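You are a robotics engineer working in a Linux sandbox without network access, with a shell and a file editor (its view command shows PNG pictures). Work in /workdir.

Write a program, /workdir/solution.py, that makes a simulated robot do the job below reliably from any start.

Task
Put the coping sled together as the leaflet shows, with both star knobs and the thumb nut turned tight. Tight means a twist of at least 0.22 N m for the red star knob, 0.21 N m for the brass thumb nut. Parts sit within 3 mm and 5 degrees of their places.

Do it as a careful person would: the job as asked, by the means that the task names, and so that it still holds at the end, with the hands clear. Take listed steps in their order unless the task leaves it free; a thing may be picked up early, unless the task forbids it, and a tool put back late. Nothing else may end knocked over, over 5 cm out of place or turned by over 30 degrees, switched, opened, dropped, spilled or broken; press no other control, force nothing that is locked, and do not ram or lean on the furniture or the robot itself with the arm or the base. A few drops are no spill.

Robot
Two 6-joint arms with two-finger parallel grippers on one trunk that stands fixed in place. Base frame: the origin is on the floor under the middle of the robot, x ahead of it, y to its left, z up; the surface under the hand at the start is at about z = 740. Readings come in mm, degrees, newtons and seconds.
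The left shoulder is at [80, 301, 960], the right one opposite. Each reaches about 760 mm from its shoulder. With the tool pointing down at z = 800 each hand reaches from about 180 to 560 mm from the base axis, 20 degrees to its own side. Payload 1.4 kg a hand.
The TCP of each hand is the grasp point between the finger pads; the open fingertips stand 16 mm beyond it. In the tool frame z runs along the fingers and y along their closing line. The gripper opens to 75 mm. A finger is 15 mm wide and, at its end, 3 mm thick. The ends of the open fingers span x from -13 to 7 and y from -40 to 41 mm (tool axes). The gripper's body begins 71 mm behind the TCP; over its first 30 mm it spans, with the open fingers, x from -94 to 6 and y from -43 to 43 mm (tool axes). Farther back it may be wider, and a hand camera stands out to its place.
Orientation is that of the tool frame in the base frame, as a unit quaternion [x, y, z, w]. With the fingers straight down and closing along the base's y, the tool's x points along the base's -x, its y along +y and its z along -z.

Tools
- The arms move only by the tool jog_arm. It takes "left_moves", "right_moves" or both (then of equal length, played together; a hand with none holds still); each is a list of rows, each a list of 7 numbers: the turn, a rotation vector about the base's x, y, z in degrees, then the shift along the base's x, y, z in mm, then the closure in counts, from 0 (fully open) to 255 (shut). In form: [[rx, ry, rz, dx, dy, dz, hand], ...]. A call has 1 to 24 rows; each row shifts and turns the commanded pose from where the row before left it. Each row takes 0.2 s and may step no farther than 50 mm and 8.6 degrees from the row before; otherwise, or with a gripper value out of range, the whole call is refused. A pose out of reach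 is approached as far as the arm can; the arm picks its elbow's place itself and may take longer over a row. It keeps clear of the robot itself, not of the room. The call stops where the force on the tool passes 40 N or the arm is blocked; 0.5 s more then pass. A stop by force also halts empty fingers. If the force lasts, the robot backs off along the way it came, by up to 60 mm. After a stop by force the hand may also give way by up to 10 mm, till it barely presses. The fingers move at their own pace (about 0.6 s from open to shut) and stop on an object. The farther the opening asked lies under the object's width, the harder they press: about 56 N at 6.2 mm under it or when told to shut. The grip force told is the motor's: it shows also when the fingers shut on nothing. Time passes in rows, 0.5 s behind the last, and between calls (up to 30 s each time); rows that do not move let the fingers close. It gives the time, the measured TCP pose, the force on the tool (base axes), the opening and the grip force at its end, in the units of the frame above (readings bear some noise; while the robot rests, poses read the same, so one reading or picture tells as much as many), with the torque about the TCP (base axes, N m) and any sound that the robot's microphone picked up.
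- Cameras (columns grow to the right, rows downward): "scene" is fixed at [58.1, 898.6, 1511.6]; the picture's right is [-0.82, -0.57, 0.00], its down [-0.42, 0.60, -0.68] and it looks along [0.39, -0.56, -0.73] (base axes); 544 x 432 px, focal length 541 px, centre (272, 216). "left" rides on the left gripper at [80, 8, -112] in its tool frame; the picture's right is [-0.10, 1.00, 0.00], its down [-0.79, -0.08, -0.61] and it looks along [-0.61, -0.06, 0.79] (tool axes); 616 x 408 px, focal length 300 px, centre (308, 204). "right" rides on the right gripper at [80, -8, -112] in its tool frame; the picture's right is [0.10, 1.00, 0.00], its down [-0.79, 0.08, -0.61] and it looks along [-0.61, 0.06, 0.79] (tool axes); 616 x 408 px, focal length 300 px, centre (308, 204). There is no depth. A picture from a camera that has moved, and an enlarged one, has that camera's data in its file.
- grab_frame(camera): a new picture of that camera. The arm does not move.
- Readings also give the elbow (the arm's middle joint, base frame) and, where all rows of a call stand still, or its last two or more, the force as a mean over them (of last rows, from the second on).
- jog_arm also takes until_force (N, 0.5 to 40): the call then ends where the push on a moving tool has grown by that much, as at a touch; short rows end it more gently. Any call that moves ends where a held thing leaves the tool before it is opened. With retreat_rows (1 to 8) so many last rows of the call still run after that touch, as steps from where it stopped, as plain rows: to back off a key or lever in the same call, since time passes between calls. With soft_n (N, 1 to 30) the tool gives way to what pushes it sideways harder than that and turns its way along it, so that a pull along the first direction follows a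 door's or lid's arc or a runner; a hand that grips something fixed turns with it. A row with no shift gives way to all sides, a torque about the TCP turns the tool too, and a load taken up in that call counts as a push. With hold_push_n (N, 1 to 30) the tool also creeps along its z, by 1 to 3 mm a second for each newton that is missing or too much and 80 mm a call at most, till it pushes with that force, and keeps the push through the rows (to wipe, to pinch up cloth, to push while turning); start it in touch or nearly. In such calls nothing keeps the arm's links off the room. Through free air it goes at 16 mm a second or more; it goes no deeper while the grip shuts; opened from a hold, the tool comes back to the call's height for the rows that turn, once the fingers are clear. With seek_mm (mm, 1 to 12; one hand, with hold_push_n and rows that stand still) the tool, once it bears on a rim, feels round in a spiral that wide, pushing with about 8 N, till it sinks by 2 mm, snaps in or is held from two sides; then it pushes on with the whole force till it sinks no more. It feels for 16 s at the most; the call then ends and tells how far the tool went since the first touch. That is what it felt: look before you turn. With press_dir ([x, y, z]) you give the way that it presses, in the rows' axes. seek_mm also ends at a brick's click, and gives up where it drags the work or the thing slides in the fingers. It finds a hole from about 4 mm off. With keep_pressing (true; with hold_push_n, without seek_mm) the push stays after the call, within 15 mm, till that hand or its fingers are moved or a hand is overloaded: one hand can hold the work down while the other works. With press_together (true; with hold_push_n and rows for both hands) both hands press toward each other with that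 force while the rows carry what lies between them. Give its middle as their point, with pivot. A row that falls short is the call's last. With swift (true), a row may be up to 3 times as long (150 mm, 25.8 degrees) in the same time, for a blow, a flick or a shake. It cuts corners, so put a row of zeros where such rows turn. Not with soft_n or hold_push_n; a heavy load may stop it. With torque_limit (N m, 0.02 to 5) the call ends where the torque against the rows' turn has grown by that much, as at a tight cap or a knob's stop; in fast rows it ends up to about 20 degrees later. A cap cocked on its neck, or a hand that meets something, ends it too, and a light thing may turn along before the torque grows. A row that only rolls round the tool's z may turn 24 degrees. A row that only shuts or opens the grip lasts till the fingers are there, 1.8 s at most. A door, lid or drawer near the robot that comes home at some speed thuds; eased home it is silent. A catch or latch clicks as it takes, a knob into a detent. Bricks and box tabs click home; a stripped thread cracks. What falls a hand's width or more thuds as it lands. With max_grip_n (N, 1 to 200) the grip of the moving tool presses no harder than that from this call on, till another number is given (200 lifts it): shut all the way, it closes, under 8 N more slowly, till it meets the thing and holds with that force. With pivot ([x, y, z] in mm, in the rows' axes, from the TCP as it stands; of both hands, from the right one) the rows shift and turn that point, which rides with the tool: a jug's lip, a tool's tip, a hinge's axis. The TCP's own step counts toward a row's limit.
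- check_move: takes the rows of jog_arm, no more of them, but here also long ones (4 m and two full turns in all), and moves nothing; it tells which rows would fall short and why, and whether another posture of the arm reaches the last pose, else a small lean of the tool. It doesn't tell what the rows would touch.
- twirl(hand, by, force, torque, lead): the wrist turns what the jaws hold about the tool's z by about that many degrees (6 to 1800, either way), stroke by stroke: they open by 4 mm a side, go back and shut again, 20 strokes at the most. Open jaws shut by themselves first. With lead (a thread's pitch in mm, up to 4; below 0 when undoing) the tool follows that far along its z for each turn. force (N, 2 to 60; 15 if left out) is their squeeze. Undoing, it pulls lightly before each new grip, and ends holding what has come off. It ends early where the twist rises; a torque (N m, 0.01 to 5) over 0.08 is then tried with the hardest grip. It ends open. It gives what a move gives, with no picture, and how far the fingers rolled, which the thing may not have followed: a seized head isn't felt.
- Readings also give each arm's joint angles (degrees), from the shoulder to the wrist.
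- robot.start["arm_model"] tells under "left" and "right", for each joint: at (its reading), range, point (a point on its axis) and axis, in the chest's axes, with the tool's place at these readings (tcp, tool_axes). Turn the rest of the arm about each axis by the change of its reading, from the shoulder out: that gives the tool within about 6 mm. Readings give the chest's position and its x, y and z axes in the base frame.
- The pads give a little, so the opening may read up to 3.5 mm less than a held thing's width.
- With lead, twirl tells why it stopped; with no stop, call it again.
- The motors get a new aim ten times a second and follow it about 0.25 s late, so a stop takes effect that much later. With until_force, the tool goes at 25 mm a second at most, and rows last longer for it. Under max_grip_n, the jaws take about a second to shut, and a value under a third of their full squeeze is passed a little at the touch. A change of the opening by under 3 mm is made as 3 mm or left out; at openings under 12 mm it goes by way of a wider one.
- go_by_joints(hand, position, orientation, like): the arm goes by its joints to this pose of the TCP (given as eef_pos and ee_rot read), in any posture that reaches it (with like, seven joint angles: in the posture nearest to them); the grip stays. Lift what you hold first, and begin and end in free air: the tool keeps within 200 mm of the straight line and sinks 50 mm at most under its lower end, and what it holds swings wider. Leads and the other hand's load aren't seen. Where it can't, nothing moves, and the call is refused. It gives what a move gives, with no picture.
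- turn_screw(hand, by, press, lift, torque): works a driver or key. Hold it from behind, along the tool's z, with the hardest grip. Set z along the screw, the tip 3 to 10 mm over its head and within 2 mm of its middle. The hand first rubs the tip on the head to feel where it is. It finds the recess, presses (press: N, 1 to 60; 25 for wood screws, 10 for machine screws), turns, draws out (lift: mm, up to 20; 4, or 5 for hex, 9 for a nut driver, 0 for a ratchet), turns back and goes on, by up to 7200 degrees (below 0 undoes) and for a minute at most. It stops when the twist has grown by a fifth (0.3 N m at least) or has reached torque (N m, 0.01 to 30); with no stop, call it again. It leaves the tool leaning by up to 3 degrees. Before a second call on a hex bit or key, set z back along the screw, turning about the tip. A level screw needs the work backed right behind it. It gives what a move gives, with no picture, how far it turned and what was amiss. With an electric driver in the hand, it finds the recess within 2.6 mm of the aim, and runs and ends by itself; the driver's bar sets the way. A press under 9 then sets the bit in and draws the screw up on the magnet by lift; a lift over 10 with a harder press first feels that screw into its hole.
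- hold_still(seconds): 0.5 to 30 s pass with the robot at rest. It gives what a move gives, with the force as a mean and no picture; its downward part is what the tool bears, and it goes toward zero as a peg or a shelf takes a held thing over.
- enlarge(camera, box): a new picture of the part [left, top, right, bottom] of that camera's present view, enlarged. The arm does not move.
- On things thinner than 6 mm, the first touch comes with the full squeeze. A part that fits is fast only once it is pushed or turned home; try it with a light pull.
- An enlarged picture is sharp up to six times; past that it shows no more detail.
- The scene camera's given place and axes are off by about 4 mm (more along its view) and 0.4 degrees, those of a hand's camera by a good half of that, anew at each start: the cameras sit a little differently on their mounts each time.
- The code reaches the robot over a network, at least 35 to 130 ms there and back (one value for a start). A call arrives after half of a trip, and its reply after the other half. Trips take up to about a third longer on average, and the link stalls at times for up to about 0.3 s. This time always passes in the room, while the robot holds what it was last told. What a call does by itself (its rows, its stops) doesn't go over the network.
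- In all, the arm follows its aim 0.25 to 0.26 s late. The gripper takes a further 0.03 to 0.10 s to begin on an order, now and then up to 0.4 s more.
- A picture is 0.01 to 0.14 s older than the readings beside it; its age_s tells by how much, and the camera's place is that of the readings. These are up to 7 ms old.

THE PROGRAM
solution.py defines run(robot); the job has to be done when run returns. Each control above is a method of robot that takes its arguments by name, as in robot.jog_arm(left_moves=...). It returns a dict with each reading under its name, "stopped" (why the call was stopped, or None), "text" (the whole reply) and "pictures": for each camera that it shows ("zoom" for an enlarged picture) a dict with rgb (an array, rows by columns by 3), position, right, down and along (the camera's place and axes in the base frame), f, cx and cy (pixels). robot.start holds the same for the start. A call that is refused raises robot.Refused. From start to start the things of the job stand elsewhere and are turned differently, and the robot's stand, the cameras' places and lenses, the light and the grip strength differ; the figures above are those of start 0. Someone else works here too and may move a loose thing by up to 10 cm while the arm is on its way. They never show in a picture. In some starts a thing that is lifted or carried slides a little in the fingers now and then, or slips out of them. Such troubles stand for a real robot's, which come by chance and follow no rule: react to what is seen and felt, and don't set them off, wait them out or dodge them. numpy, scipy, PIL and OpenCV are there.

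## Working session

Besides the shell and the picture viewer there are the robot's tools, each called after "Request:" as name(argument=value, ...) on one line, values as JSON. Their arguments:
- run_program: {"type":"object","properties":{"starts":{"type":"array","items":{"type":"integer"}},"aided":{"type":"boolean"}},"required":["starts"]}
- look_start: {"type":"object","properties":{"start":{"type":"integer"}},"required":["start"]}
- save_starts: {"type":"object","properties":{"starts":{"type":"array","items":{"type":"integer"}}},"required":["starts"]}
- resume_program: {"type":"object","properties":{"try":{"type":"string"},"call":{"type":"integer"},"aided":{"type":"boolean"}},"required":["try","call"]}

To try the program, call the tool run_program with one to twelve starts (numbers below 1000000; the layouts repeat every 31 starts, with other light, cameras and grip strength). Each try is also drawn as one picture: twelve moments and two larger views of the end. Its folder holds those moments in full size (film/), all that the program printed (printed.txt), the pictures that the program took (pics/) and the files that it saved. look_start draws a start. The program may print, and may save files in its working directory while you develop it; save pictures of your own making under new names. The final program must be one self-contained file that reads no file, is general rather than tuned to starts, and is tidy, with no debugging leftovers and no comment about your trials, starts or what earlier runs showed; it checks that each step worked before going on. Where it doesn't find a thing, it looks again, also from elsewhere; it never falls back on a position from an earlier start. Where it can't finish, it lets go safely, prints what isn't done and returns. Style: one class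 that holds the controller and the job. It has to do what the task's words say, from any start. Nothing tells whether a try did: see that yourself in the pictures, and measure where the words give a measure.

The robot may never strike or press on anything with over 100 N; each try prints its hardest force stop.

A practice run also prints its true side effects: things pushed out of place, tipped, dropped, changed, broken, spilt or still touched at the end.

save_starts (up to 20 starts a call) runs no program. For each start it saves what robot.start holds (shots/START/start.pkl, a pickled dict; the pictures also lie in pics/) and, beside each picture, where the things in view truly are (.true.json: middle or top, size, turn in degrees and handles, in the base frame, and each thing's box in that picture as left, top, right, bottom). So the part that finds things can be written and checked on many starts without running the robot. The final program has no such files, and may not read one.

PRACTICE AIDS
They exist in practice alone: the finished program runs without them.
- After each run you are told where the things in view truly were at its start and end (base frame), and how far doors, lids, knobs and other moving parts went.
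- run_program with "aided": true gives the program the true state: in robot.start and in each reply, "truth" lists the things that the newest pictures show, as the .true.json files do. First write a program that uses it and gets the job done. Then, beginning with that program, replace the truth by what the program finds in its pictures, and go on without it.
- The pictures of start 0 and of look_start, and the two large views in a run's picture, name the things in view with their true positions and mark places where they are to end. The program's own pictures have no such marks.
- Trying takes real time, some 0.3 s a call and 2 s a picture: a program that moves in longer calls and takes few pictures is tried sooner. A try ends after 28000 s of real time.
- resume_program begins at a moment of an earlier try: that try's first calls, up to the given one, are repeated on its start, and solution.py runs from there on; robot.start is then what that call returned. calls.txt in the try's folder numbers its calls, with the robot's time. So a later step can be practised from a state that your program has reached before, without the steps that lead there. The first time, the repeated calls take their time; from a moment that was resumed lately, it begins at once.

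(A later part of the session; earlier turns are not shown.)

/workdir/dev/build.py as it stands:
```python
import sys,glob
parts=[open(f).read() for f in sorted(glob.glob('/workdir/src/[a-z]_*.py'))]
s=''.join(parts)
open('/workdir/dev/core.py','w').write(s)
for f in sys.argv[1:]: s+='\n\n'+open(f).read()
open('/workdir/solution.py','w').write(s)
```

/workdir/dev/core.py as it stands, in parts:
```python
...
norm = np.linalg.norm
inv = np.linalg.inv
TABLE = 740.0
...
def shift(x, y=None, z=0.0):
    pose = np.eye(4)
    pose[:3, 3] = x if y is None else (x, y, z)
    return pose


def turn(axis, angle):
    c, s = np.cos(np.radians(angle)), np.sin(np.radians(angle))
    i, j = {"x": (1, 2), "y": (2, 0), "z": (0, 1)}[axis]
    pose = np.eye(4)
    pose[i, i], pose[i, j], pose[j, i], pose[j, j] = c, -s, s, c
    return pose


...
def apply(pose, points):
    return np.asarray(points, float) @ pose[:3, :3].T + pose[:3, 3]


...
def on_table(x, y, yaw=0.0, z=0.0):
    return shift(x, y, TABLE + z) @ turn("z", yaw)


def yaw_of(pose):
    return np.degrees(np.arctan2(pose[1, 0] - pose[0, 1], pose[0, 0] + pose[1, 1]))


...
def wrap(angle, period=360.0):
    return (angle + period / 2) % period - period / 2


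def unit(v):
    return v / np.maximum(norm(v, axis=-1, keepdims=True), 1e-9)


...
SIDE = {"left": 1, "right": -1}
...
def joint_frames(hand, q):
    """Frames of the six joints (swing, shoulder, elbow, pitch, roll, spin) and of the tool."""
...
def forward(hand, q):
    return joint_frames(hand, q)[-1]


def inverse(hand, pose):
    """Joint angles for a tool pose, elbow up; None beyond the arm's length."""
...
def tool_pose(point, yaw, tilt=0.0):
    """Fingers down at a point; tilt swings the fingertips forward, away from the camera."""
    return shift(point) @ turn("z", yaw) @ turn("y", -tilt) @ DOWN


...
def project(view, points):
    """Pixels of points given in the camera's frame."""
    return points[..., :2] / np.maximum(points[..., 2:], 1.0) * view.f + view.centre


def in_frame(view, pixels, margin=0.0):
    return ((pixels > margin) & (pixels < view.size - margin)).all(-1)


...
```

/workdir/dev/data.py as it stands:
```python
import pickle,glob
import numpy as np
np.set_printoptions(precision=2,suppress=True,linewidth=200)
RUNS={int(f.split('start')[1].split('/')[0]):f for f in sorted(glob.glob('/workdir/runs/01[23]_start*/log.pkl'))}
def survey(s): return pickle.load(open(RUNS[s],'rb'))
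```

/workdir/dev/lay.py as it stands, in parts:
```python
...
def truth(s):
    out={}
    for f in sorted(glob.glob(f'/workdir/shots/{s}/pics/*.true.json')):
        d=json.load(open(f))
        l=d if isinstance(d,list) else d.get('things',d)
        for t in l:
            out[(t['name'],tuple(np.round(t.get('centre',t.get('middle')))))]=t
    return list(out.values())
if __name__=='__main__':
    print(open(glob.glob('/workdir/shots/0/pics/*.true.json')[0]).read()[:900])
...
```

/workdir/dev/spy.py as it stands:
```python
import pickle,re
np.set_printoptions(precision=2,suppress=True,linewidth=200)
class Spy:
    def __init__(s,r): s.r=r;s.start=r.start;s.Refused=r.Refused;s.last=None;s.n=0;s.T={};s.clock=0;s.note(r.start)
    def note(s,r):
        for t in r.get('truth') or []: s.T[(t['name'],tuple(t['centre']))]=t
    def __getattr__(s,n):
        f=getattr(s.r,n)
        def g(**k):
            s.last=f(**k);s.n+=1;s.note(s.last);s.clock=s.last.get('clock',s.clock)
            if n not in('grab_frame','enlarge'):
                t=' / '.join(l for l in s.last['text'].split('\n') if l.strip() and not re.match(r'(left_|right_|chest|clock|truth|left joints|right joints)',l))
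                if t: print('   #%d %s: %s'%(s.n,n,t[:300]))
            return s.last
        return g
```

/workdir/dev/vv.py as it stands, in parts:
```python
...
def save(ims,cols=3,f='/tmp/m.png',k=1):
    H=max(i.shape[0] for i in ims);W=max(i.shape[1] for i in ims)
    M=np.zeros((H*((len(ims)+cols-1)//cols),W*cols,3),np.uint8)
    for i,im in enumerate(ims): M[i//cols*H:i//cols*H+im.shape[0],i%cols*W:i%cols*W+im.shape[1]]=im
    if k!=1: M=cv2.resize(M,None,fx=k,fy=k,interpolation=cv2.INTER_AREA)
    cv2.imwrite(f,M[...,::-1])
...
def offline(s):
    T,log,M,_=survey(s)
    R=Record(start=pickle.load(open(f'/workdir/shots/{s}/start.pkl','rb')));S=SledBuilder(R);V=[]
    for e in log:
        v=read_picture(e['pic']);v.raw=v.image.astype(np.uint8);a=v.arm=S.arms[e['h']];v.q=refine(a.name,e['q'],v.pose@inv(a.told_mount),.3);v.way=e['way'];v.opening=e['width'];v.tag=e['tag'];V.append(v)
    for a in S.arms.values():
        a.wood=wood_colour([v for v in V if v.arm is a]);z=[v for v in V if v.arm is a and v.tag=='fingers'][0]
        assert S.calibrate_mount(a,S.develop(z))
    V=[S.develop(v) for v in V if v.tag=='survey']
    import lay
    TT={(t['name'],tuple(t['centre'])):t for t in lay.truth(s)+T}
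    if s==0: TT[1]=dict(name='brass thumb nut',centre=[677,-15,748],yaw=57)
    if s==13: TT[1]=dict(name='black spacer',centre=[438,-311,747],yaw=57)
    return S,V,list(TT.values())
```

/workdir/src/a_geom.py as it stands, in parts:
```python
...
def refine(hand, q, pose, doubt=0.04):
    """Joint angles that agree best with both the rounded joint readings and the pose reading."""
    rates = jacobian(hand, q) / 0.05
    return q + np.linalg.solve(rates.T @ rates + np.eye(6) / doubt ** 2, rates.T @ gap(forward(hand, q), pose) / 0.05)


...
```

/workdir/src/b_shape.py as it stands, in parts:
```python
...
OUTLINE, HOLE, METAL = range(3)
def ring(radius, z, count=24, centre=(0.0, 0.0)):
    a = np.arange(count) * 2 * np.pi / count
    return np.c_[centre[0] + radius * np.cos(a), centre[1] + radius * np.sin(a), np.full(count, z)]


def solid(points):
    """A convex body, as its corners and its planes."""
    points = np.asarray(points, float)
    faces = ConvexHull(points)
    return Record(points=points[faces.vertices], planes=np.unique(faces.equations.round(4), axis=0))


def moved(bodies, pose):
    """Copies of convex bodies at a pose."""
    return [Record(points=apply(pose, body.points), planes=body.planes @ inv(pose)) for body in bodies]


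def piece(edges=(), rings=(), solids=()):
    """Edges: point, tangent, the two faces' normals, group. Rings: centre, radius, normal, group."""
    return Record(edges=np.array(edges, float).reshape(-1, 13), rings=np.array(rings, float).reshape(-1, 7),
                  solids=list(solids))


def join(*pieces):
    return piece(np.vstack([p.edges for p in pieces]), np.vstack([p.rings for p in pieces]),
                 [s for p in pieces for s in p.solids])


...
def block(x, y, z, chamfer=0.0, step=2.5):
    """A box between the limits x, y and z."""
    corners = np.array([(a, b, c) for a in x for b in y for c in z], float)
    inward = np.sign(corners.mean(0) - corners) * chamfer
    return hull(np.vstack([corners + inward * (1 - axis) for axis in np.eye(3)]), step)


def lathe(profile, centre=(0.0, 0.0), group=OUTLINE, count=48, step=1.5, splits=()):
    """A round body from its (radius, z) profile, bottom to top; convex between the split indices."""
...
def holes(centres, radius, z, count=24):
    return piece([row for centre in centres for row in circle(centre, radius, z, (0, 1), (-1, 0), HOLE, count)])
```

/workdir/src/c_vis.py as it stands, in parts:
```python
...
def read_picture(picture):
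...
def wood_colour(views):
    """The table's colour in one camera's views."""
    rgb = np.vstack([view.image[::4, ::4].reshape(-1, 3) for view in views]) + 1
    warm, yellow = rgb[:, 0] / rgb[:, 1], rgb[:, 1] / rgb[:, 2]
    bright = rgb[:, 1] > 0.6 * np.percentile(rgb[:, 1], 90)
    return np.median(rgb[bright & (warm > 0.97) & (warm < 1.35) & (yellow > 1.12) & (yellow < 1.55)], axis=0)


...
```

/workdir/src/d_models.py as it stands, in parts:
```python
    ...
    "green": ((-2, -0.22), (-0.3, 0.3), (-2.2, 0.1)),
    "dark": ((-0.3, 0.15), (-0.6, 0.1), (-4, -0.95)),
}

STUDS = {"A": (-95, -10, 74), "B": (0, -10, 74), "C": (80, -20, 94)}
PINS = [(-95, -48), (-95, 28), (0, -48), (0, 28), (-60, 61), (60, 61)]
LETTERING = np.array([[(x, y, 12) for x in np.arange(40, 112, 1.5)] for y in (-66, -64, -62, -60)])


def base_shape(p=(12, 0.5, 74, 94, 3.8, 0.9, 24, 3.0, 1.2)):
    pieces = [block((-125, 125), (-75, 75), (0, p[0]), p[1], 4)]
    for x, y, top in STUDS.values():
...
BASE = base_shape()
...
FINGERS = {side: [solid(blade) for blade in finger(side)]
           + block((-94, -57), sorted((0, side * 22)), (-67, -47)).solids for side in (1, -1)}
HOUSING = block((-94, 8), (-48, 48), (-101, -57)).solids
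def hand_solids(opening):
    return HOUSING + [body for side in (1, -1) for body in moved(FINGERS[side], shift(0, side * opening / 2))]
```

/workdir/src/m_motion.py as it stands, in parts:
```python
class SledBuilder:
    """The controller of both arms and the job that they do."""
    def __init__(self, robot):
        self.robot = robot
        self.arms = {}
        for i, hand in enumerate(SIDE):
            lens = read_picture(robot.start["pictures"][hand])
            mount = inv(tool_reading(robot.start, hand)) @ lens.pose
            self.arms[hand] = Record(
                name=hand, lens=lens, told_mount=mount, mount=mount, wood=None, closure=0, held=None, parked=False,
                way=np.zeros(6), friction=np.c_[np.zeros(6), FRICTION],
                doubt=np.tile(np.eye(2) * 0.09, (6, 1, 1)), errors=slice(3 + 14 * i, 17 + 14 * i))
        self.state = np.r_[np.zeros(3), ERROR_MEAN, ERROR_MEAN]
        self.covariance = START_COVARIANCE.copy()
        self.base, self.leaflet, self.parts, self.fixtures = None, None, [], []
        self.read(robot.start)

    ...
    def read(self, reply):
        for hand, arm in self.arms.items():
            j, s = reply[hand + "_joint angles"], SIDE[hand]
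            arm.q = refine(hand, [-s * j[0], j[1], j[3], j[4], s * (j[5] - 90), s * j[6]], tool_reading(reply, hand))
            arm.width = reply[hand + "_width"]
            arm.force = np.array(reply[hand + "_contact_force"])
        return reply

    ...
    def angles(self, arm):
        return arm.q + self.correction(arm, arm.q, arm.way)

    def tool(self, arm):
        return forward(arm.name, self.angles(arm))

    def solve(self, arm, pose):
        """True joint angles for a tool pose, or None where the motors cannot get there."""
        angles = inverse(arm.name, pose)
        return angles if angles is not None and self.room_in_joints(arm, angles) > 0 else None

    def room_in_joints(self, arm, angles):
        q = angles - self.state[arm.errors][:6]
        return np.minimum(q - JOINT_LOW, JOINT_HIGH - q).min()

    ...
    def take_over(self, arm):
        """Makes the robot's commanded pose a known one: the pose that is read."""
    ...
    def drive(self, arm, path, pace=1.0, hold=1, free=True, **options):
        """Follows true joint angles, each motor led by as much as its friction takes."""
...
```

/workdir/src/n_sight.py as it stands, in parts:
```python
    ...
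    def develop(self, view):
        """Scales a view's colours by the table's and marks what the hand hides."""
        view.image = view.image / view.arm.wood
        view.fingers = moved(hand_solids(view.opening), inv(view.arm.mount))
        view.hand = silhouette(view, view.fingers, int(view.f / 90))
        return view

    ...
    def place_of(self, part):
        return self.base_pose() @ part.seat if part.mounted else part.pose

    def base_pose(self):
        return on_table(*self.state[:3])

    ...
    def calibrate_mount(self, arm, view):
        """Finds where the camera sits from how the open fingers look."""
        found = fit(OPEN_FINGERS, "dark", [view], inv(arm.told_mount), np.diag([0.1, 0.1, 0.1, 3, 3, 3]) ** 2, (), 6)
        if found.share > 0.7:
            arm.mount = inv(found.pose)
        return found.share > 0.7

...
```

View /tmp/m.png

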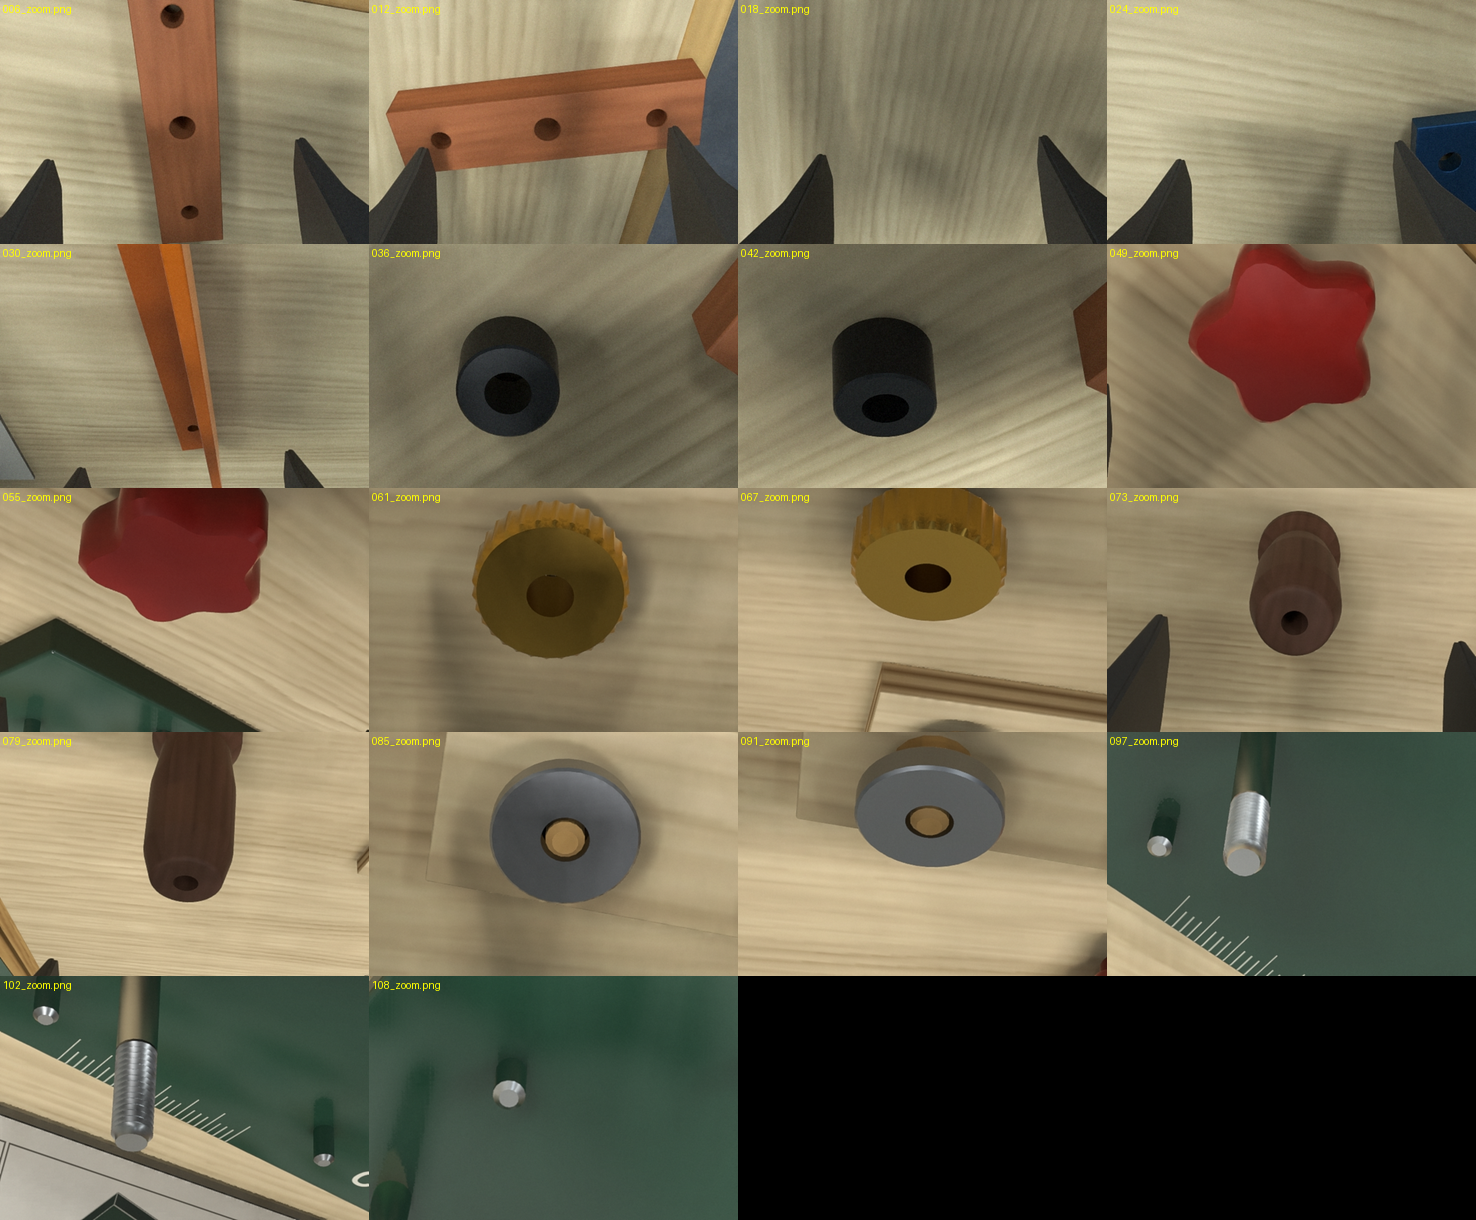

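```bash
cd /workdir; python3 - <<'EOF'
import re
p='src/b_shape.py';s=open(p).read()
s+='''

def star(profile, depth, lobes=5, count=100):
    """A body whose (radius, z) profile swells and shrinks by a depth from lobe to lobe."""
    profile, a = np.array(profile, float), np.arange(count) * 2 * np.pi / count
    slopes = np.diff(profile, axis=0)
    normals = np.vstack([[0, -1], unit(np.c_[slopes[:, 1], -slopes[:, 0]]), [0, 1]])
    levels = [ring(radius + depth * np.cos(lobes * a), z, count) for radius, z in profile]
    edges = []
    for points, below, above in zip(levels, normals, normals[1:]):
        along = unit(np.roll(points, -1, 0) - np.roll(points, 1, 0))
        out = np.cross(along, (0, 0, 1))
        edges.append(np.c_[points, along, out * below[0] + (0, 0, below[1]), out * above[0] + (0, 0, above[1]),
                           np.full(count, OUTLINE)])
    axis = [(0, 0, profile[0, 1]), (0, 0, profile[-1, 1])]
    span = np.arange(-count // lobes // 2, count // lobes // 2 + 1, 2)
    return piece(np.vstack(edges), solids=[solid(np.vstack([axis] + [level[span + k] for level in levels]))
                                           for k in range(0, count, count // lobes)])


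def skin(bodies, step=4.0):
    """Points spread over the faces of convex bodies."""
    points = []
    for body in bodies:
        for a, b, c in body.points[ConvexHull(body.points).simplices]:
            n = int(max(norm(b - a), norm(c - a), norm(c - b)) / step) + 1
            i, j = np.triu_indices(n + 1)
            points.append(a + np.outer(i, b - c) / n + np.outer(j, c - a) / n)
    points = np.vstack(points)
    return points[np.unique((points / step).round(), axis=0, return_index=True)[1]]


def distance(points, bodies, limit=40.0):
    """How near some points come to convex bodies, up to a limit; negative inside them."""
    for body in bodies:
        near = points[((points > body.points.min(0) - limit) & (points < body.points.max(0) + limit)).all(1)]
        if len(near):
            limit = min(limit, (near @ body.planes[:, :3].T + body.planes[:, 3]).max(1).min())
    return limit
'''
open(p,'w').write(s)
p='src/d_models.py';s=open(p).read()
s=s.replace('''    "dark": ((-0.3, 0.15), (-0.6, 0.1), (-4, -0.95)),
''','''    "dark": ((-0.3, 0.15), (-0.6, 0.1), (-4, -0.95)),
    "white": ((-0.2, -0.04), (-0.35, -0.1), (-0.6, 1)),
    "cherry": ((0.27, 0.55), (0.02, 0.36), (-1.4, 0.4)),
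    "orange": ((0.35, 1.5), (0.33, 3), (-1.4, 0.7)),
    "red": ((0.5, 3), (-0.45, 0.2), (-2, 0.3)),
    "blue": ((-3, -0.28), (-3, -0.42), (-2.2, 0.5)),
    "walnut": ((0.1, 0.38), (-0.17, 0.22), (-2.2, -0.55)),
    "brass": ((-0.02, 0.38), (0.28, 3), (-1.8, 0.8)),
    "steel": ((-0.25, -0.04), (-0.42, -0.12), (-1.4, 0.6)),
''')
s+='''

def kind(name, colour, shape, period, width, tips, pinch, place=0.0):
    """A sort of part. It looks the same after a turn by period (0: any), and it is width wide between the
    fingers, which close along its y at y = place, touching it about pinch high with their tips that high."""
    return Record(name=name, colour=colour, shape=shape, period=period, width=width, tips=tips, pinch=pinch,
                  place=place, skin=skin(shape.solids), height=max(s.points[:, 2].max() for s in shape.solids))


def guard_shape(p=(-10, 12, 15, 4, 42, 3.5, 85)):
    return join(block((-p[6], p[6]), (p[0], p[2]), (0, p[3])), block((-p[6], p[6]), (p[1], p[2]), (0, p[4])),
                holes([(-60, 0), (60, 0)], p[5], p[3]))


def fence_shape(p=(54, 13, 18, 4.6, 3.5, 38)):
    return join(block((-p[0], p[0]), (-p[1], p[1]), (0, p[2])), holes([(0, 0)], p[3], p[2]),
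                holes([(-p[5], 0), (p[5], 0)], p[4], p[2]))


def bar_shape(p=(66, 15, 10, 4.6, 47.5, 0.5)):
    return join(block((-p[0], p[0]), (-p[1], p[1]), (0, p[2]), p[5]), holes([(-p[4], 0), (p[4], 0)], p[3], p[2]))


def spacer_shape(p=(10, 14, 4.5, 0.5)):
    return join(lathe([(p[0] - p[3], 0), (p[0], p[3]), (p[0], p[1] - p[3]), (p[0] - p[3], p[1])]), holes([(0, 0)], p[2], p[1]))


def washer_shape(p=(14, 5, 4.5, 0.6)):
    return spacer_shape(p)


def knob_shape(p=(17.7, 2.5, 12, 24, 1.3, 1.5, 9)):
    top = star([(p[0] - p[4], p[2]), (p[0], p[2] + p[5]), (p[0], p[3] - p[5]), (p[0] - p[4], p[3])], p[1])
    return join(top, lathe([(p[6], 0), (p[6], p[2])]))


def grip_shape(p=(18, 18, 13.5, 13.4, 15.7, 16, 14, 11.5, 4.6)):
    return join(lathe(list(zip(p[:8], (0, 5, 10, 20, 35, 55, 66, 70))), splits=(2, 3)), holes([(0, 0)], p[8], 70))


def nut_shape(p=(14.3, 6.8, 14.5, 13.4, 15.5, 4.3, 8)):
    return join(lathe([(p[0], p[1]), (p[0], p[2]), (p[3], p[4])]), lathe([(p[6], 0), (p[6], p[1])]), holes([(0, 0)], p[5], p[4]))


GUARD = kind("chip guard", "orange", guard_shape(), 360, 3, 22, 32, 13.5)
FENCE = kind("fence block", "cherry", fence_shape(), 180, 26, 3, 11)
SPACER = kind("spacer", "dark", spacer_shape(), 0, 20, 2.5, 8)
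BAR = kind("clamp bar", "blue", bar_shape(), 180, 30, 2, 6)
WASHER = kind("washer", "steel", washer_shape(), 0, 28, 0.5, 3)
KNOB = kind("star knob", "red", knob_shape(), 72, 37, 11, 18)
GRIP = kind("walnut grip", "walnut", grip_shape(), 0, 33, 35, 48)
NUT = kind("thumb nut", "brass", nut_shape(), 0, 29, 5, 11)

# The leaflet's order: each part's kind and its seat on the base.
STEPS = [(GUARD, shift(0, 61, 12)),
         *[(FENCE, shift(x, -10, 12) @ turn("z", 90)) for x in (-95, 0)],
         *[(SPACER, shift(x, -10, 30)) for x in (-95, 0)],
         (BAR, shift(-47.5, -10, 44)),
         *[(WASHER, shift(x, -10, 54)) for x in (-95, 0)],
         *[(KNOB, shift(x, -10, 59)) for x in (-95, 0)],
         (GRIP, shift(80, -20, 12)),
         (NUT, shift(80, -20, 82))]

BASE_SKIN = skin(BASE.solids)
PEG_HEIGHT = 17.0
BOARD = block((-55, 55), (-22, 22), (0, 12)).solids + lathe([(8, 12), (8, 17)], (30, 0)).solids + lathe([(8, 12), (8, 17)], (-30, 0)).solids
BOARD_SKIN = skin(BOARD)
LEAFLET = [solid([(x, y, z) for x in (-210, 210) for y, z in ((0, 0), (130, 266), (193, 0))])]
LEAFLET_SKIN = skin(LEAFLET, 12)
WRIST = block((-82, -6), (-38, 38), (-205, -100)).solids + block((-10, 106), (-26, 26), (-144, -104)).solids
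'''
open(p,'w').write(s)
EOF
cat > src/o_plan.py <<'EOF'

    # ------------------------------------------------------------ room to move

    def obstacles(self, but=()):
        """Points on everything that stands on the table."""
        clouds = [apply(self.base_pose(), BASE_SKIN)] if self.base else []
        clouds += [apply(pose, points) for pose, points in self.fixtures.values()]
        clouds += [apply(self.place_of(part), part.kind.skin) for part in self.parts
                   if part.pose is not None and not any(part is other for other in but)]
        return np.vstack(clouds + [np.zeros((0, 3))])

    def clearance(self, arm, angles, opening, points, load=()):
        """How far the arm, and a load given as solids in the tool's frame, stay from some points."""
        frames = joint_frames(arm.name, angles)
        local = apply(inv(frames[-1]), points)
        room = distance(local[(np.abs(local - (0, 0, -70)) < 190).all(1)], [*hand_solids(opening), *WRIST, *load])
        tall = points[points[:, 2] > TABLE + 60]
        for a, b in ((frames[2][:3, 3], frames[3][:3, 3]), (frames[3][:3, 3], frames[4][:3, 3])):
            share = np.clip((tall - a) @ (b - a) / ((b - a) @ (b - a)), 0, 1)
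            room = min(room, norm(tall - a - np.outer(share, b - a), axis=1).min(initial=200) - 55)
        lowest = min(apply(frames[-1], body.points)[:, 2].min() for body in HOUSING + WRIST)
        return min(room, lowest - TABLE)

    def load_of(self, arm):
        return moved(arm.held.kind.shape.solids, arm.mount @ arm.held.in_camera) if arm.held else []

    def upright(self, arm, angles, rise):
        """Joint angles along a straight rise of the tool; None where the arm cannot follow it."""
        pose = forward(arm.name, angles)
        path = [inverse(arm.name, shift(0, 0, dz) @ pose) for dz in np.linspace(0, rise, int(abs(rise) / 12) + 2)]
        return None if any(q is None or self.room_in_joints(arm, q) < -2 for q in path) else path

    def route(self, arm, goal):
        """The lowest way to some joint angles, up, across and down, that keeps clear of everything."""
        here, points, load = self.angles(arm), self.obstacles(), self.load_of(arm)
        heights = [forward(arm.name, q)[2, 3] for q in (here, goal)]
        best = (-np.inf, None)
        for level in (0, *np.arange(TABLE + 70, TABLE + 271, 25)):
            up, down = (self.upright(arm, q, max(level - z, 0)) for q, z in zip((here, goal), heights))
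            if up is None or down is None or 0 < level < min(heights):
                continue
            across = np.linspace(up[-1], down[-1], int(np.abs(down[-1] - up[-1]).max() / 2.5) + 2)
            room = 18.0
            for q in across:
                lowest = min(apply(forward(arm.name, q), body.points)[:, 2].min() for body in FINGERS[1] + load)
                room = min(room, lowest - TABLE, self.clearance(arm, q, arm.width, points, load))
                if room <= best[0]:
                    break
            if room > best[0]:
                best = room, up[1:] * int(level > heights[0]) + down[::-1][:len(down) if level > heights[1] else 1]
            if room >= 18:
                break
        return best[1] if best[0] > 4 else None

    def travel(self, arm, goal):
        """Goes to some joint angles, once the other arm is out of the way."""
        for other in self.arms.values():
            if other is not arm and not other.parked:
                self.park(other)
        arm.parked = False
        return self.follow(arm, goal)

    def follow(self, arm, goal):
        for _ in range(3):
            path = self.route(arm, goal)
            if path is not None and self.drive(arm, path):
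                return True
            self.rise(arm, 30)
        return False

    def rise(self, arm, height, pace=0.5):
        path = self.upright(arm, self.angles(arm), height)
        return path is not None and self.drive(arm, path[1:], pace, free=False)

    def park(self, arm):
        side = SIDE[arm.name]
        arm.parked = self.follow(arm, inverse(arm.name, tool_pose([250, side * 480, 980], side * 40)))
EOF
sed -i 's/self.base, self.leaflet, self.parts, self.fixtures = None, None, \[\], \[\]/self.base, self.parts, self.fixtures = False, [], {}/' src/m_motion.py
cat > dev/tru.py <<'EOF'
NAMES={'guard':GUARD,'block':FENCE,'spacer':SPACER,'bar':BAR,'washer':WASHER,'knob':KNOB,'grip':GRIP,'nut':NUT}
def from_truth(S,T):
    S.parts=[];S.fixtures={}
    for t in T:
        n=t['name'].split()[-1];x,y,z=t['centre'];yaw=t.get('yaw',0)
        if n=='base': S.state[:3]=x,y,yaw;S.base=True
        elif n=='leaflet': S.fixtures['leaflet']=(on_table(x,y,yaw)@shift(0,-96,0),LEAFLET_SKIN)
        elif n=='board': S.fixtures['board']=(on_table(x,y,yaw),BOARD_SKIN)
        elif n in NAMES:
            k=NAMES[n];P=on_table(x,y,yaw+90*(k is FENCE),17*(k is WASHER))
            if k is GUARD: P=P@shift(0,-2.5,0)
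            S.parts.append(Record(kind=k,pose=P,mounted=False,seat=None,in_camera=None))
EOF
cat > dev/t14.py <<'EOF'
import sys,time
sys.path.insert(0,'/workdir/dev')
def run(robot):
    import os,lay
    s=int(os.getcwd().split('start')[-1].split('/')[0]) if 'start' in os.getcwd() else 1
    robot=Spy(robot);S=SledBuilder(robot);log=[]
    T=lay.truth(s)
    if s==9: T=T+[dict(name='leaflet',centre=[800,130,873],yaw=-90)]
    from_truth(S,T)
    def shot(arm,tag,world,box=None):
        r=robot.grab_frame(camera=arm.name) if box is None else robot.enlarge(camera=arm.name,box=[int(b) for b in box])
        log.append(dict(tag=tag,h=arm.name,q=arm.q.copy(),way=arm.way.copy(),width=arm.width,world=world,n=len(stops),pic=r['pictures'][arm.name if box is None else 'zoom']))
    stops=[]
    def zoom(arm,tag,world,pts,margin):
        at=apply(inv(S.tool(arm)@arm.mount)@world,pts);lens=arm.lens
        pixels=project(lens,at)
        if not in_frame(lens,pixels.mean(0),10) or at[:,2].min()<30: return
        pixels=pixels.clip(0,lens.size);need=np.ptp(pixels,axis=0)+2*margin*lens.f/at[:,2].mean()
        size=lens.size*np.clip((need/lens.size).max(),0.2,1);c=((pixels.min(0)+pixels.max(0)-size)/2).clip(0,lens.size-size)
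        shot(arm,tag,world,[*c,*(c+size)])
    for arm in S.arms.values(): S.take_over(arm)
    for arm in S.arms.values(): shot(arm,'fingers',None,[180,100,436,270])
    def visit(point,tilt,want,back=0):
        best=None;pts=S.obstacles()
        for arm in S.arms.values():
            for yaw in range(-180,180,15):
                P=tool_pose(point,yaw,tilt)@shift(0,0,-back);q=S.solve(arm,P)
                if q is None or S.room_in_joints(arm,q)<3: continue
                c=abs(wrap(yaw-want))+40*(arm.parked)+max(0,30-S.room_in_joints(arm,q))
                if (best is None or c<best[0]) and S.clearance(arm,q,75,pts)>22: best=(c,arm,q,yaw)
        if best is None: print('no pose',point,tilt);return None
        t=time.time();ok=S.travel(best[1],best[2]);stops.append(1);print(best[1].name,np.round(point),best[3],tilt,ok,'force',best[1].force,'q',best[1].q.round(0),'clock %.0f'%robot.clock)
        return best[1] if ok else None
    B=S.base_pose()
    if s==5:
      for z,tilt,want in ((150,0,0),(150,0,-90),(130,15,45),(130,15,-60),(125,35,0),(125,35,-80),(170,-10,-30)):
        arm=visit(apply(B,[0,0,z]),tilt,want)
        if arm:
            shot(arm,'base',B)
            for x,y,top in STUDS.values(): zoom(arm,'base',B,[(x,y,top),(x,y,top-15)],22)
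            for x,y in PINS: zoom(arm,'base',B,[(x,y,20)],25)
            for x in(-125,125):
                for y in (-75,75): zoom(arm,'base',B,[(x*.9,y*.85,6)],35)
    else:
      done=set()
      for p in sorted(S.parts,key=lambda p:-p.pose[1,3]):
        if s==9 and p.pose[0,3]<700: continue
        if p.kind.name in done: continue
        done.add(p.kind.name);y=yaw_of(p.pose)
        for tilt,want,back in ((15,y,45),(45,y+90,50),(55,y-90,70),(55,y+20,70)):
            arm=visit(p.pose[:3,3]+[0,0,min(p.kind.height,30)+8],tilt,want,back)
            if arm:
                zoom(arm,p.kind.name,p.pose,p.kind.skin,16)
                if p.kind.period>100:
                    for x in (-.6,.6): zoom(arm,p.kind.name,p.pose,[(x*p.kind.skin[:,0].max(),0,p.kind.height/2)],32)
    pickle.dump((log,{h:a.told_mount for h,a in S.arms.items()},S.state),open('log.pkl','wb'))
EOF
python3 dev/build.py dev/spy.py dev/tru.py dev/t14.py; cd dev; python3 -c "
import time;t=time.time()
from core import *
print(time.time()-t,len(BASE_SKIN),len(LEAFLET_SKIN),[len(k.skin) for k,_ in STEPS])"; cat ../runs/013_start9/printed.txt | head -30; python3 -c "
from data import *
print([(t['name'],t['centre'],t['yaw'],t['size']) for t in survey(9)[0] if 'leaf' in t['name'] or 'board' in t['name']])"
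```

```text
0.6213877201080322 5808 2876 [1381, 611, 611, 98, 98, 674, 98, 98, 327, 327, 677, 171]
[('leaflet', [775.0, 138.0, 873.0], -95.0, [420.0, 193.0, 265.0]), ('peg board', [521.0, -116.0, 751.0], -55.0, [110.0, 44.0, 23.0])]cat: ../runs/013_start9/printed.txt: No such file or directory
```

```bash
cd /workdir; sed -i "s/centre=\[800,130,873\],yaw=-90/centre=[775,138,873],yaw=-95/" dev/t14.py; python3 dev/build.py dev/spy.py dev/tru.py dev/t14.py; cat runs/013_start8/calls.txt | head -5; grep -rn "runs" runs/013_start8/printed.txt | head -2
```

```text
1 0.8 s go_by_joints
2 1.6 s go_by_joints
3 4.4 s jog_arm
4 6.3 s jog_arm
5 6.4 s grab_frame
```

Request:
run_program(starts=[1,5,9], aided=true)

```text
start 1: the program ran to its end; ended at 184 s after 125 calls; force stops 0; side effects: none; picture: runs/014_start1/film.png
truly, at the start (base frame, mm): green sled base middle [431.0, 152.0, 787.0], turned -33.0 degrees; cherry fence block middle [297.0, 389.0, 749.0], turned -10.0 degrees; black spacer middle [407.0, -238.0, 747.0], turned 31.0 degrees; thick steel washer middle [370.0, -51.0, 759.0], turned -93.0 degrees; cherry fence block middle [393.0, 434.0, 749.0], turned 74.0 degrees; black spacer middle [537.0, -14.0, 747.0], turned -97.0 degrees; thick steel washer middle [367.0, -111.0, 759.0], turned -93.0 degrees; blue clamp bar middle [396.0, 547.0, 745.0], turned -45.0 degrees; walnut grip middle [297.0, -210.0, 775.0], turned 72.0 degrees; orange chip guard middle [500.0, 433.0, 761.0], turned 102.0 degrees; red star knob middle [615.0, -147.0, 752.0], turned 31.0 degrees; red star knob middle [304.0, -106.0, 752.0], turned 74.0 degrees; brass thumb nut middle [521.0, -94.0, 748.0], turned -39.0 degrees; peg board middle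 [368.0, -81.0, 751.0], turned -93.0 degrees; leaflet middle [694.0, 184.0, 873.0], turned -90.0 degrees
truly, at the end (base frame, mm): green sled base middle [431.0, 152.0, 787.0], turned -33.0 degrees; cherry fence block middle [297.0, 389.0, 749.0], turned -10.0 degrees; black spacer middle [407.0, -238.0, 747.0], turned 31.0 degrees; thick steel washer middle [370.0, -51.0, 759.0], turned -93.0 degrees; cherry fence block middle [393.0, 434.0, 749.0], turned 74.0 degrees; black spacer middle [537.0, -14.0, 747.0], turned -97.0 degrees; thick steel washer middle [367.0, -111.0, 759.0], turned -93.0 degrees; blue clamp bar middle [396.0, 547.0, 745.0], turned -45.0 degrees; walnut grip middle [297.0, -210.0, 775.0], turned 72.0 degrees; orange chip guard middle [500.0, 433.0, 761.0], turned 102.0 degrees; red star knob middle [615.0, -147.0, 752.0], turned 31.0 degrees; red star knob middle [304.0, -106.0, 752.0], turned 74.0 degrees; brass thumb nut middle [521.0, -94.0, 748.0], turned -39.0 degrees; peg board middle [368.0, -81.0, 751.0], turned -93.0 degrees
5 15 True force [-0.9  0.   3.5] q [ 37.  16. 127.  26.   9.  38.] clock 122
right [ 304. -106.  772.] 105 45 True force [-1.6  1.3  3.1] q [ 15.  19. 130.  31.  45.  89.] clock 125
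   #88 jog_arm: right hand out of reach, approached as far as the arm can: row 1 (row 1: the arm would meet the robot's body; short by 23.0 mm and 1.0 degrees)
   #91 jog_arm: right hand out of reach, approached as far as the arm can: row 2 (row 2: the arm would meet the robot's body; short by 27.0 mm and 0.0 degrees)
   #94 jog_arm: right hand out of reach, approached as far as the arm can: row 2 (row 2: the arm would meet the robot's body; short by 28.0 mm and 0.0 degrees)
right [ 304. -106.  772.] -15 55 False force [ 0.   0.5 -4.6] q [ 71.  -1. 129.  44. -55. -82.] clock 141
   #97 jog_arm: right hand out of reach, approached as far as the arm can: row 2 (row 2: the arm would meet the robot's body; short by 25.0 mm and 1.0 degrees)
   #100 jog_arm: right hand out of reach, approached as far as the arm can: row 2 (row 2: the arm would meet the robot's body; short by 27.0 mm and 1.0 degrees)
   #103 jog_arm: right hand out of reach, approached as far as the arm can: row 2 (row 2: the arm would meet the robot's body; short by 26.0 mm and 1.0 degrees)
right [ 304. -106.  772.] -15 55 False force [ 1.9 -0.1 -3.7] q [ 71.  -0. 129.  44. -55. -82.] clock 150
no pose [ 297. -210.  778.] 15
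right [ 297. -210.  778.] 90 45 True force [0.6 2.2 2.9] q [ -8.  13. 138.  38.  45. 101.] clock 157
   #109 jog_arm: right hand out of reach, approached as far as the arm can: row 24 (row 24: the arm would meet the robot's body; short by 11.0 mm and 7.0 degrees)
   #112 jog_arm: right hand out of reach, approached as far as the arm can: row 2 (row 2: the arm would meet the robot's body; short by 21.0 mm and 4.0 degrees)
   #115 jog_arm: right hand out of reach, approached as far as the arm can: row 2 (row 2: the arm would meet the robot's body; short by 17.0 mm and 2.0 degrees)
right [ 297. -210.  778.] -30 55 False force [ 2.   0.5 -4. ] q [ 59. -10. 139.  53. -51. -84.] clock 172
   #118 jog_arm: right hand out of reach, approached as far as the arm can: row 9 (row 9: the arm would meet the robot's body; short by 4.0 mm and 5.0 degrees)
   #121 jog_arm: right hand out of reach, approached as far as the arm can: row 2 (row 2: the arm would meet the robot's body; short by 6.0 mm and 6.0 degrees)
right [ 297. -210.  778.] 75 55 True force [0.7 1.1 4.1] q [-21.   8. 147.  33.  54. 100.] clock 184

start 5: the program ran to its end; ended at 33 s after 90 calls; force stops 0; side effects: none; picture: runs/014_start5/film.png
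truly, at the start (base frame, mm): green sled base middle [386.0, 147.0, 787.0], turned -172.0 degrees; cherry fence block middle [455.0, 338.0, 749.0], turned 37.0 degrees; black spacer middle [447.0, -207.0, 747.0], turned -23.0 degrees; thick steel washer middle [282.0, -3.0, 759.0], turned -89.0 degrees; cherry fence block middle [291.0, 276.0, 749.0], turned -97.0 degrees; black spacer middle [368.0, -74.0, 747.0], turned -124.0 degrees; thick steel washer middle [282.0, -63.0, 759.0], turned -89.0 degrees; blue clamp bar middle [393.0, 487.0, 745.0], turned -60.0 degrees; walnut grip middle [250.0, -276.0, 775.0], turned -80.0 degrees; orange chip guard middle [268.0, 454.0, 761.0], turned -95.0 degrees; red star knob middle [420.0, -64.0, 752.0], turned -91.0 degrees; red star knob middle [436.0, -362.0, 752.0], turned -172.0 degrees; brass thumb nut middle [519.0, -230.0, 748.0], turned 179.0 degrees; peg board middle [282.0, -33.0, 751.0], turned -89.0 degrees; leaflet middle [644.0, 84.0, 873.0], turned -90.0 degrees
truly, at the end (base frame, mm): green sled base middle [386.0, 147.0, 787.0], turned -172.0 degrees; cherry fence block middle [455.0, 338.0, 749.0], turned 37.0 degrees; black spacer middle [447.0, -207.0, 747.0], turned -23.0 degrees; thick steel washer middle [282.0, -3.0, 759.0], turned -89.0 degrees; cherry fence block middle [291.0, 276.0, 749.0], turned -97.0 degrees; black spacer middle [368.0, -74.0, 747.0], turned -124.0 degrees; thick steel washer middle [282.0, -63.0, 759.0], turned -89.0 degrees; blue clamp bar middle [393.0, 487.0, 745.0], turned -60.0 degrees; walnut grip middle [250.0, -276.0, 775.0], turned -80.0 degrees; orange chip guard middle [268.0, 454.0, 761.0], turned -95.0 degrees; red star knob middle [420.0, -64.0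, 752.0], turned -91.0 degrees; red star knob middle [436.0, -362.0, 752.0], turned -172.0 degrees; brass thumb nut middle [519.0, -230.0, 748.0], turned 179.0 degrees; leaflet middle [644.0, 84.0, 873.0], turned -90.0 degrees; peg board middle [282.0, -33.0, 751.0], turned -89.0 degrees; red rosette middle [165.0, -860.0, 753.0], turned 180.0 degrees
left [386. 147. 890.] 0 0 True force [-8.1  2.  -1.3] q [-22.  31.  87.  63.  -0.  22.] clock 6
left [386. 147. 890.] -90 0 True force [ 7.2 -2.7  0.8] q [-31.  27.  93.  61.   0. -59.] clock 11
left [386. 147. 870.] 45 15 True force [ 7.5 -4.2  0.1] q [-25.  22. 102.  51.  14.  70.] clock 16
left [386. 147. 870.] -60 15 True force [ 6.  -5.1 -0.2] q [-25.  20. 106.  42.  -9. -34.] clock 21
left [386. 147. 865.] 0 35 True force [ 6.5 -3.3 -0.5] q [-30.   7. 128.  13.  16.  25.] clock 25
left [386. 147. 865.] -75 35 True force [-7.8  0.1 -0.4] q [-17.  13. 120.  27. -29. -53.] clock 28
left [386. 147. 910.] -30 -10 True force [-7.9  4.8 -1.8] q [-26.  41.  67.  83.   1.  -4.] clock 32

start 9: the program ran to its end; ended at 17 s after 15 calls; force stops 0; side effects: none; picture: runs/014_start9/film.png
truly, at the start (base frame, mm): green sled base middle [552.0, 105.0, 787.0], turned -84.0 degrees; cherry fence block middle [540.0, 328.0, 749.0], turned 59.0 degrees; black spacer middle [483.0, -260.0, 747.0], turned -96.0 degrees; thick steel washer middle [503.0, -92.0, 759.0], turned -55.0 degrees; cherry fence block middle [432.0, -5.0, 749.0], turned 179.0 degrees; black spacer middle [397.0, -130.0, 747.0], turned -47.0 degrees; thick steel washer middle [538.0, -141.0, 759.0], turned -55.0 degrees; blue clamp bar middle [503.0, 498.0, 745.0], turned 58.0 degrees; walnut grip middle [777.0, -162.0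, 775.0], turned -140.0 degrees; orange chip guard middle [412.0, 213.0, 761.0], turned -107.0 degrees; red star knob middle [371.0, -42.0, 752.0], turned -79.0 degrees; red star knob middle [713.0, -235.0, 752.0], turned 77.0 degrees; brass thumb nut middle [427.0, -234.0, 748.0], turned -132.0 degrees
truly, at the end (base frame, mm): green sled base middle [552.0, 105.0, 787.0], turned -84.0 degrees; cherry fence block middle [540.0, 328.0, 749.0], turned 59.0 degrees; black spacer middle [483.0, -260.0, 747.0], turned -96.0 degrees; thick steel washer middle [503.0, -92.0, 759.0], turned -55.0 degrees; cherry fence block middle [432.0, -5.0, 749.0], turned 179.0 degrees; black spacer middle [397.0, -130.0, 747.0], turned -47.0 degrees; thick steel washer middle [538.0, -141.0, 759.0], turned -55.0 degrees; blue clamp bar middle [503.0, 498.0, 745.0], turned 58.0 degrees; walnut grip middle [777.0, -162.0, 775.0], turned -140.0 degrees; orange chip guard middle [412.0, 213.0, 761.0], turned -107.0 degrees; red star knob middle [371.0, -42.0, 752.0], turned -79.0 degrees; red star knob middle [713.0, -235.0, 752.0], turned 77.0 degrees; brass thumb nut middle [427.0, -234.0, 748.0], turned -132.0 degrees; peg board middle [521.0, -116.0, 751.0], turned -55.0 degrees; leaflet middle [775.0, 138.0, 873.0], turned -95.0 degrees
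no pose [ 777. -162.  778.] 15
no pose [ 777. -162.  778.] 45
right [ 777. -162.  778.] 30 55 True force [-15.7  -2.5   2.1] q [ 6. 71. 45. 12. 20. 15.] clock 8
right [ 777. -162.  778.] 0 55 True force [15.5  4.1 -3. ] q [ 14.  68.  52.   5. -12.  -8.] clock 10
no pose [ 713. -235.  772.] 15
right [ 713. -235.  772.] 30 45 True force [13.9  0.4 -2.6] q [ 0. 63. 57. 19. 20. 21.] clock 12
right [ 713. -235.  772.] 0 55 True force [10.6  1.1 -3.5] q [  8.  49.  89. -14.  -6.  -5.] clock 14
right [ 713. -235.  772.] 45 55 True force [-12.1   3.8   0.8] q [-6. 60. 64. 14. 40. 36.] clock 17
```

```bash
cd /workdir; cat > dev/g1.py <<'EOF'
from vv import *
def geo(s):
    log,M,state=pickle.load(open(f'/workdir/runs/014_start{s}/log.pkl','rb'))
    R=Record(start=pickle.load(open(f'/workdir/shots/{s}/start.pkl','rb')));S=SledBuilder(R);S.state=state;V=[]
    for e in log:
        v=read_picture(e['pic']);v.raw=v.image.astype(np.uint8);a=v.arm=S.arms[e['h']];v.q=refine(a.name,e['q'],v.pose@inv(a.told_mount),.3);v.way=e['way'];v.opening=e['width'];v.tag=e['tag'];v.world=e['world'];v.n=e['n'];V.append(v)
    for a in S.arms.values():
        a.wood=wood_colour([a.lens]+[v for v in V if v.arm is a and v.tag!='fingers']);z=[v for v in V if v.arm is a and v.tag=='fingers'][0]
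        print(S.calibrate_mount(a,S.develop(z)),end=' ')
    return S,[S.develop(v) for v in V if v.tag!='fingers']
if __name__=='__main__':
    V=geo(1)[1]+geo(9)[1];ims=[]
    for i,v in enumerate(V):
        im=v.raw.copy();cv2.putText(im,'%d %d'%(i,v.n),(5,40),0,1.4,(255,255,0),3);ims.append(im)
    print(len(V));save(ims,8,k=.36)
EOF
cd dev; python3 g1.py; head -30 ../runs/014_start1/printed.txt | cut -c1-150
```

```text
False True True True 57
left [396. 547. 758.] -45 15 True force [ 0.  -0.8  2.8] q [ 38.  40.  91.  48. -15. -83.] clock 8
left [396. 547. 758.] 45 45 True force [0.  1.6 5.2] q [ 33.  20. 142. -26.   9.   9.] clock 13
left [396. 547. 758.] -30 55 True force [0.7 0.4 3.1] q [ 60.  39. 103.  37. -55. -90.] clock 18
left [396. 547. 758.] -30 55 True force [ 0.  -1.4  3.2] q [ 60.  39. 104.  37. -55. -90.] clock 19
left [393. 434. 766.] 105 15 True force [-0.4  0.9  2.9] q [ 20.  29. 109.  42.  15.  85.] clock 26
left [393. 434. 766.] -15 45 True force [ 0.  -1.8  3.7] q [ 38.  14. 143.  -8. -35. -43.] clock 32
left [393. 434. 766.] 60 55 True force [-0.7  1.9  4.1] q [ -3.  13. 151. -18.  47.  48.] clock 36
left [393. 434. 766.] 60 55 True force [-4.2  3.1  2.1] q [ -3.  13. 151. -18.  47.  48.] clock 37
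left [502. 434. 778.] 90 15 True force [-4.  -2.4  1.3] q [16. 47. 74. 54. 14. 74.] clock 41
left [502. 434. 778.] 90 45 True force [ 7.7 -1.3 -1.7] q [ 1. 47. 81. 51. 45. 88.] clock 43
left [502. 434. 778.] 15 55 True force [ 1.1 -1.8  4.1] q [ 18.  19. 145. -39.  -2.  -2.] clock 48
left [502. 434. 778.] 90 55 True force [0.5 0.7 2.8] q [-5. 50. 79. 57. 55. 98.] clock 52
right [537. -14. 762.] 30 15 True force [-11.4  -6.5   0.7] q [32. 72. 30. 62. -0. -1.] clock 60
right [537. -14. 762.] -15 45 True force [0.7 0.2 2.4] q [ 41.  50.  83.  19. -36. -47.] clock 64
right [537. -14. 762.] 90 55 True force [0.4 0.  2.4] q [14. 56. 72. 34. 53. 67.] clock 70
right [537. -14. 762.] -15 55 True force [-0.2  0.3  2.7] q [ 46.  46.  94.   6. -46. -47.] clock 75
left [370. -51. 770.] -90 15 True force [0.6 0.2 3.1] q [-48.  46.  78.  45. -10. -41.] clock 84
left [370. -51. 770.] 0 45 True force [ 0.8 -0.1  3.1] q [-62.  34. 109.  12.  39.  53.] clock 89
right [370. -51. 770.] 90 55 True force [ 0.5 -0.2  3.1] q [ 15.  25. 128.   7.  53.  66.] clock 98
right [370. -51. 770.] -30 55 True force [-0.5  0.8  2.8] q [ 64.  37. 105.  43. -55. -96.] clock 106
right [521. -94. 764.] -30 15 True force [0.8 0.5 3.1] q [ 25.  56.  58.  56. -12. -54.] clock 109
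right [521. -94. 764.] 45 45 True force [ 6.8  3.2 -2.9] q [ 18.  34. 115. -11.  19.  20.] clock 112
right [521. -94. 764.] -30 55 True force [-4.6 -7.4  2.6] q [ 43.  42.  98.  16. -51. -61.] clock 116
right [521. -94. 764.] -30 55 True force [-1.  -0.9  3.5] q [ 42.  43.  98.  17. -52. -62.] clock 117
right [ 304. -106.  772.] 75 15 True force [-0.9  0.   3.5] q [ 37.  16. 127.  26.   9.  38.] clock 122
right [ 304. -106.  772.] 105 45 True force [-1.6  1.3  3.1] q [ 15.  19. 130.  31.  45.  89.] clock 125
   #88 jog_arm: right hand out of reach, approached as far as the arm can: row 1 (row 1: the arm would meet the robot's body; short by 23.0 mm and 1.0
   #91 jog_arm: right hand out of reach, approached as far as the arm can: row 2 (row 2: the arm would meet the robot's body; short by 27.0 mm and 0.0
   #94 jog_arm: right hand out of reach, approached as far as the arm can: row 2 (row 2: the arm would meet the robot's body; short by 28.0 mm and 0.0
right [ 304. -106.  772.] -15 55 False force [ 0.   0.5 -4.6] q [ 71.  -1. 129.  44. -55. -82.] clock 141
```

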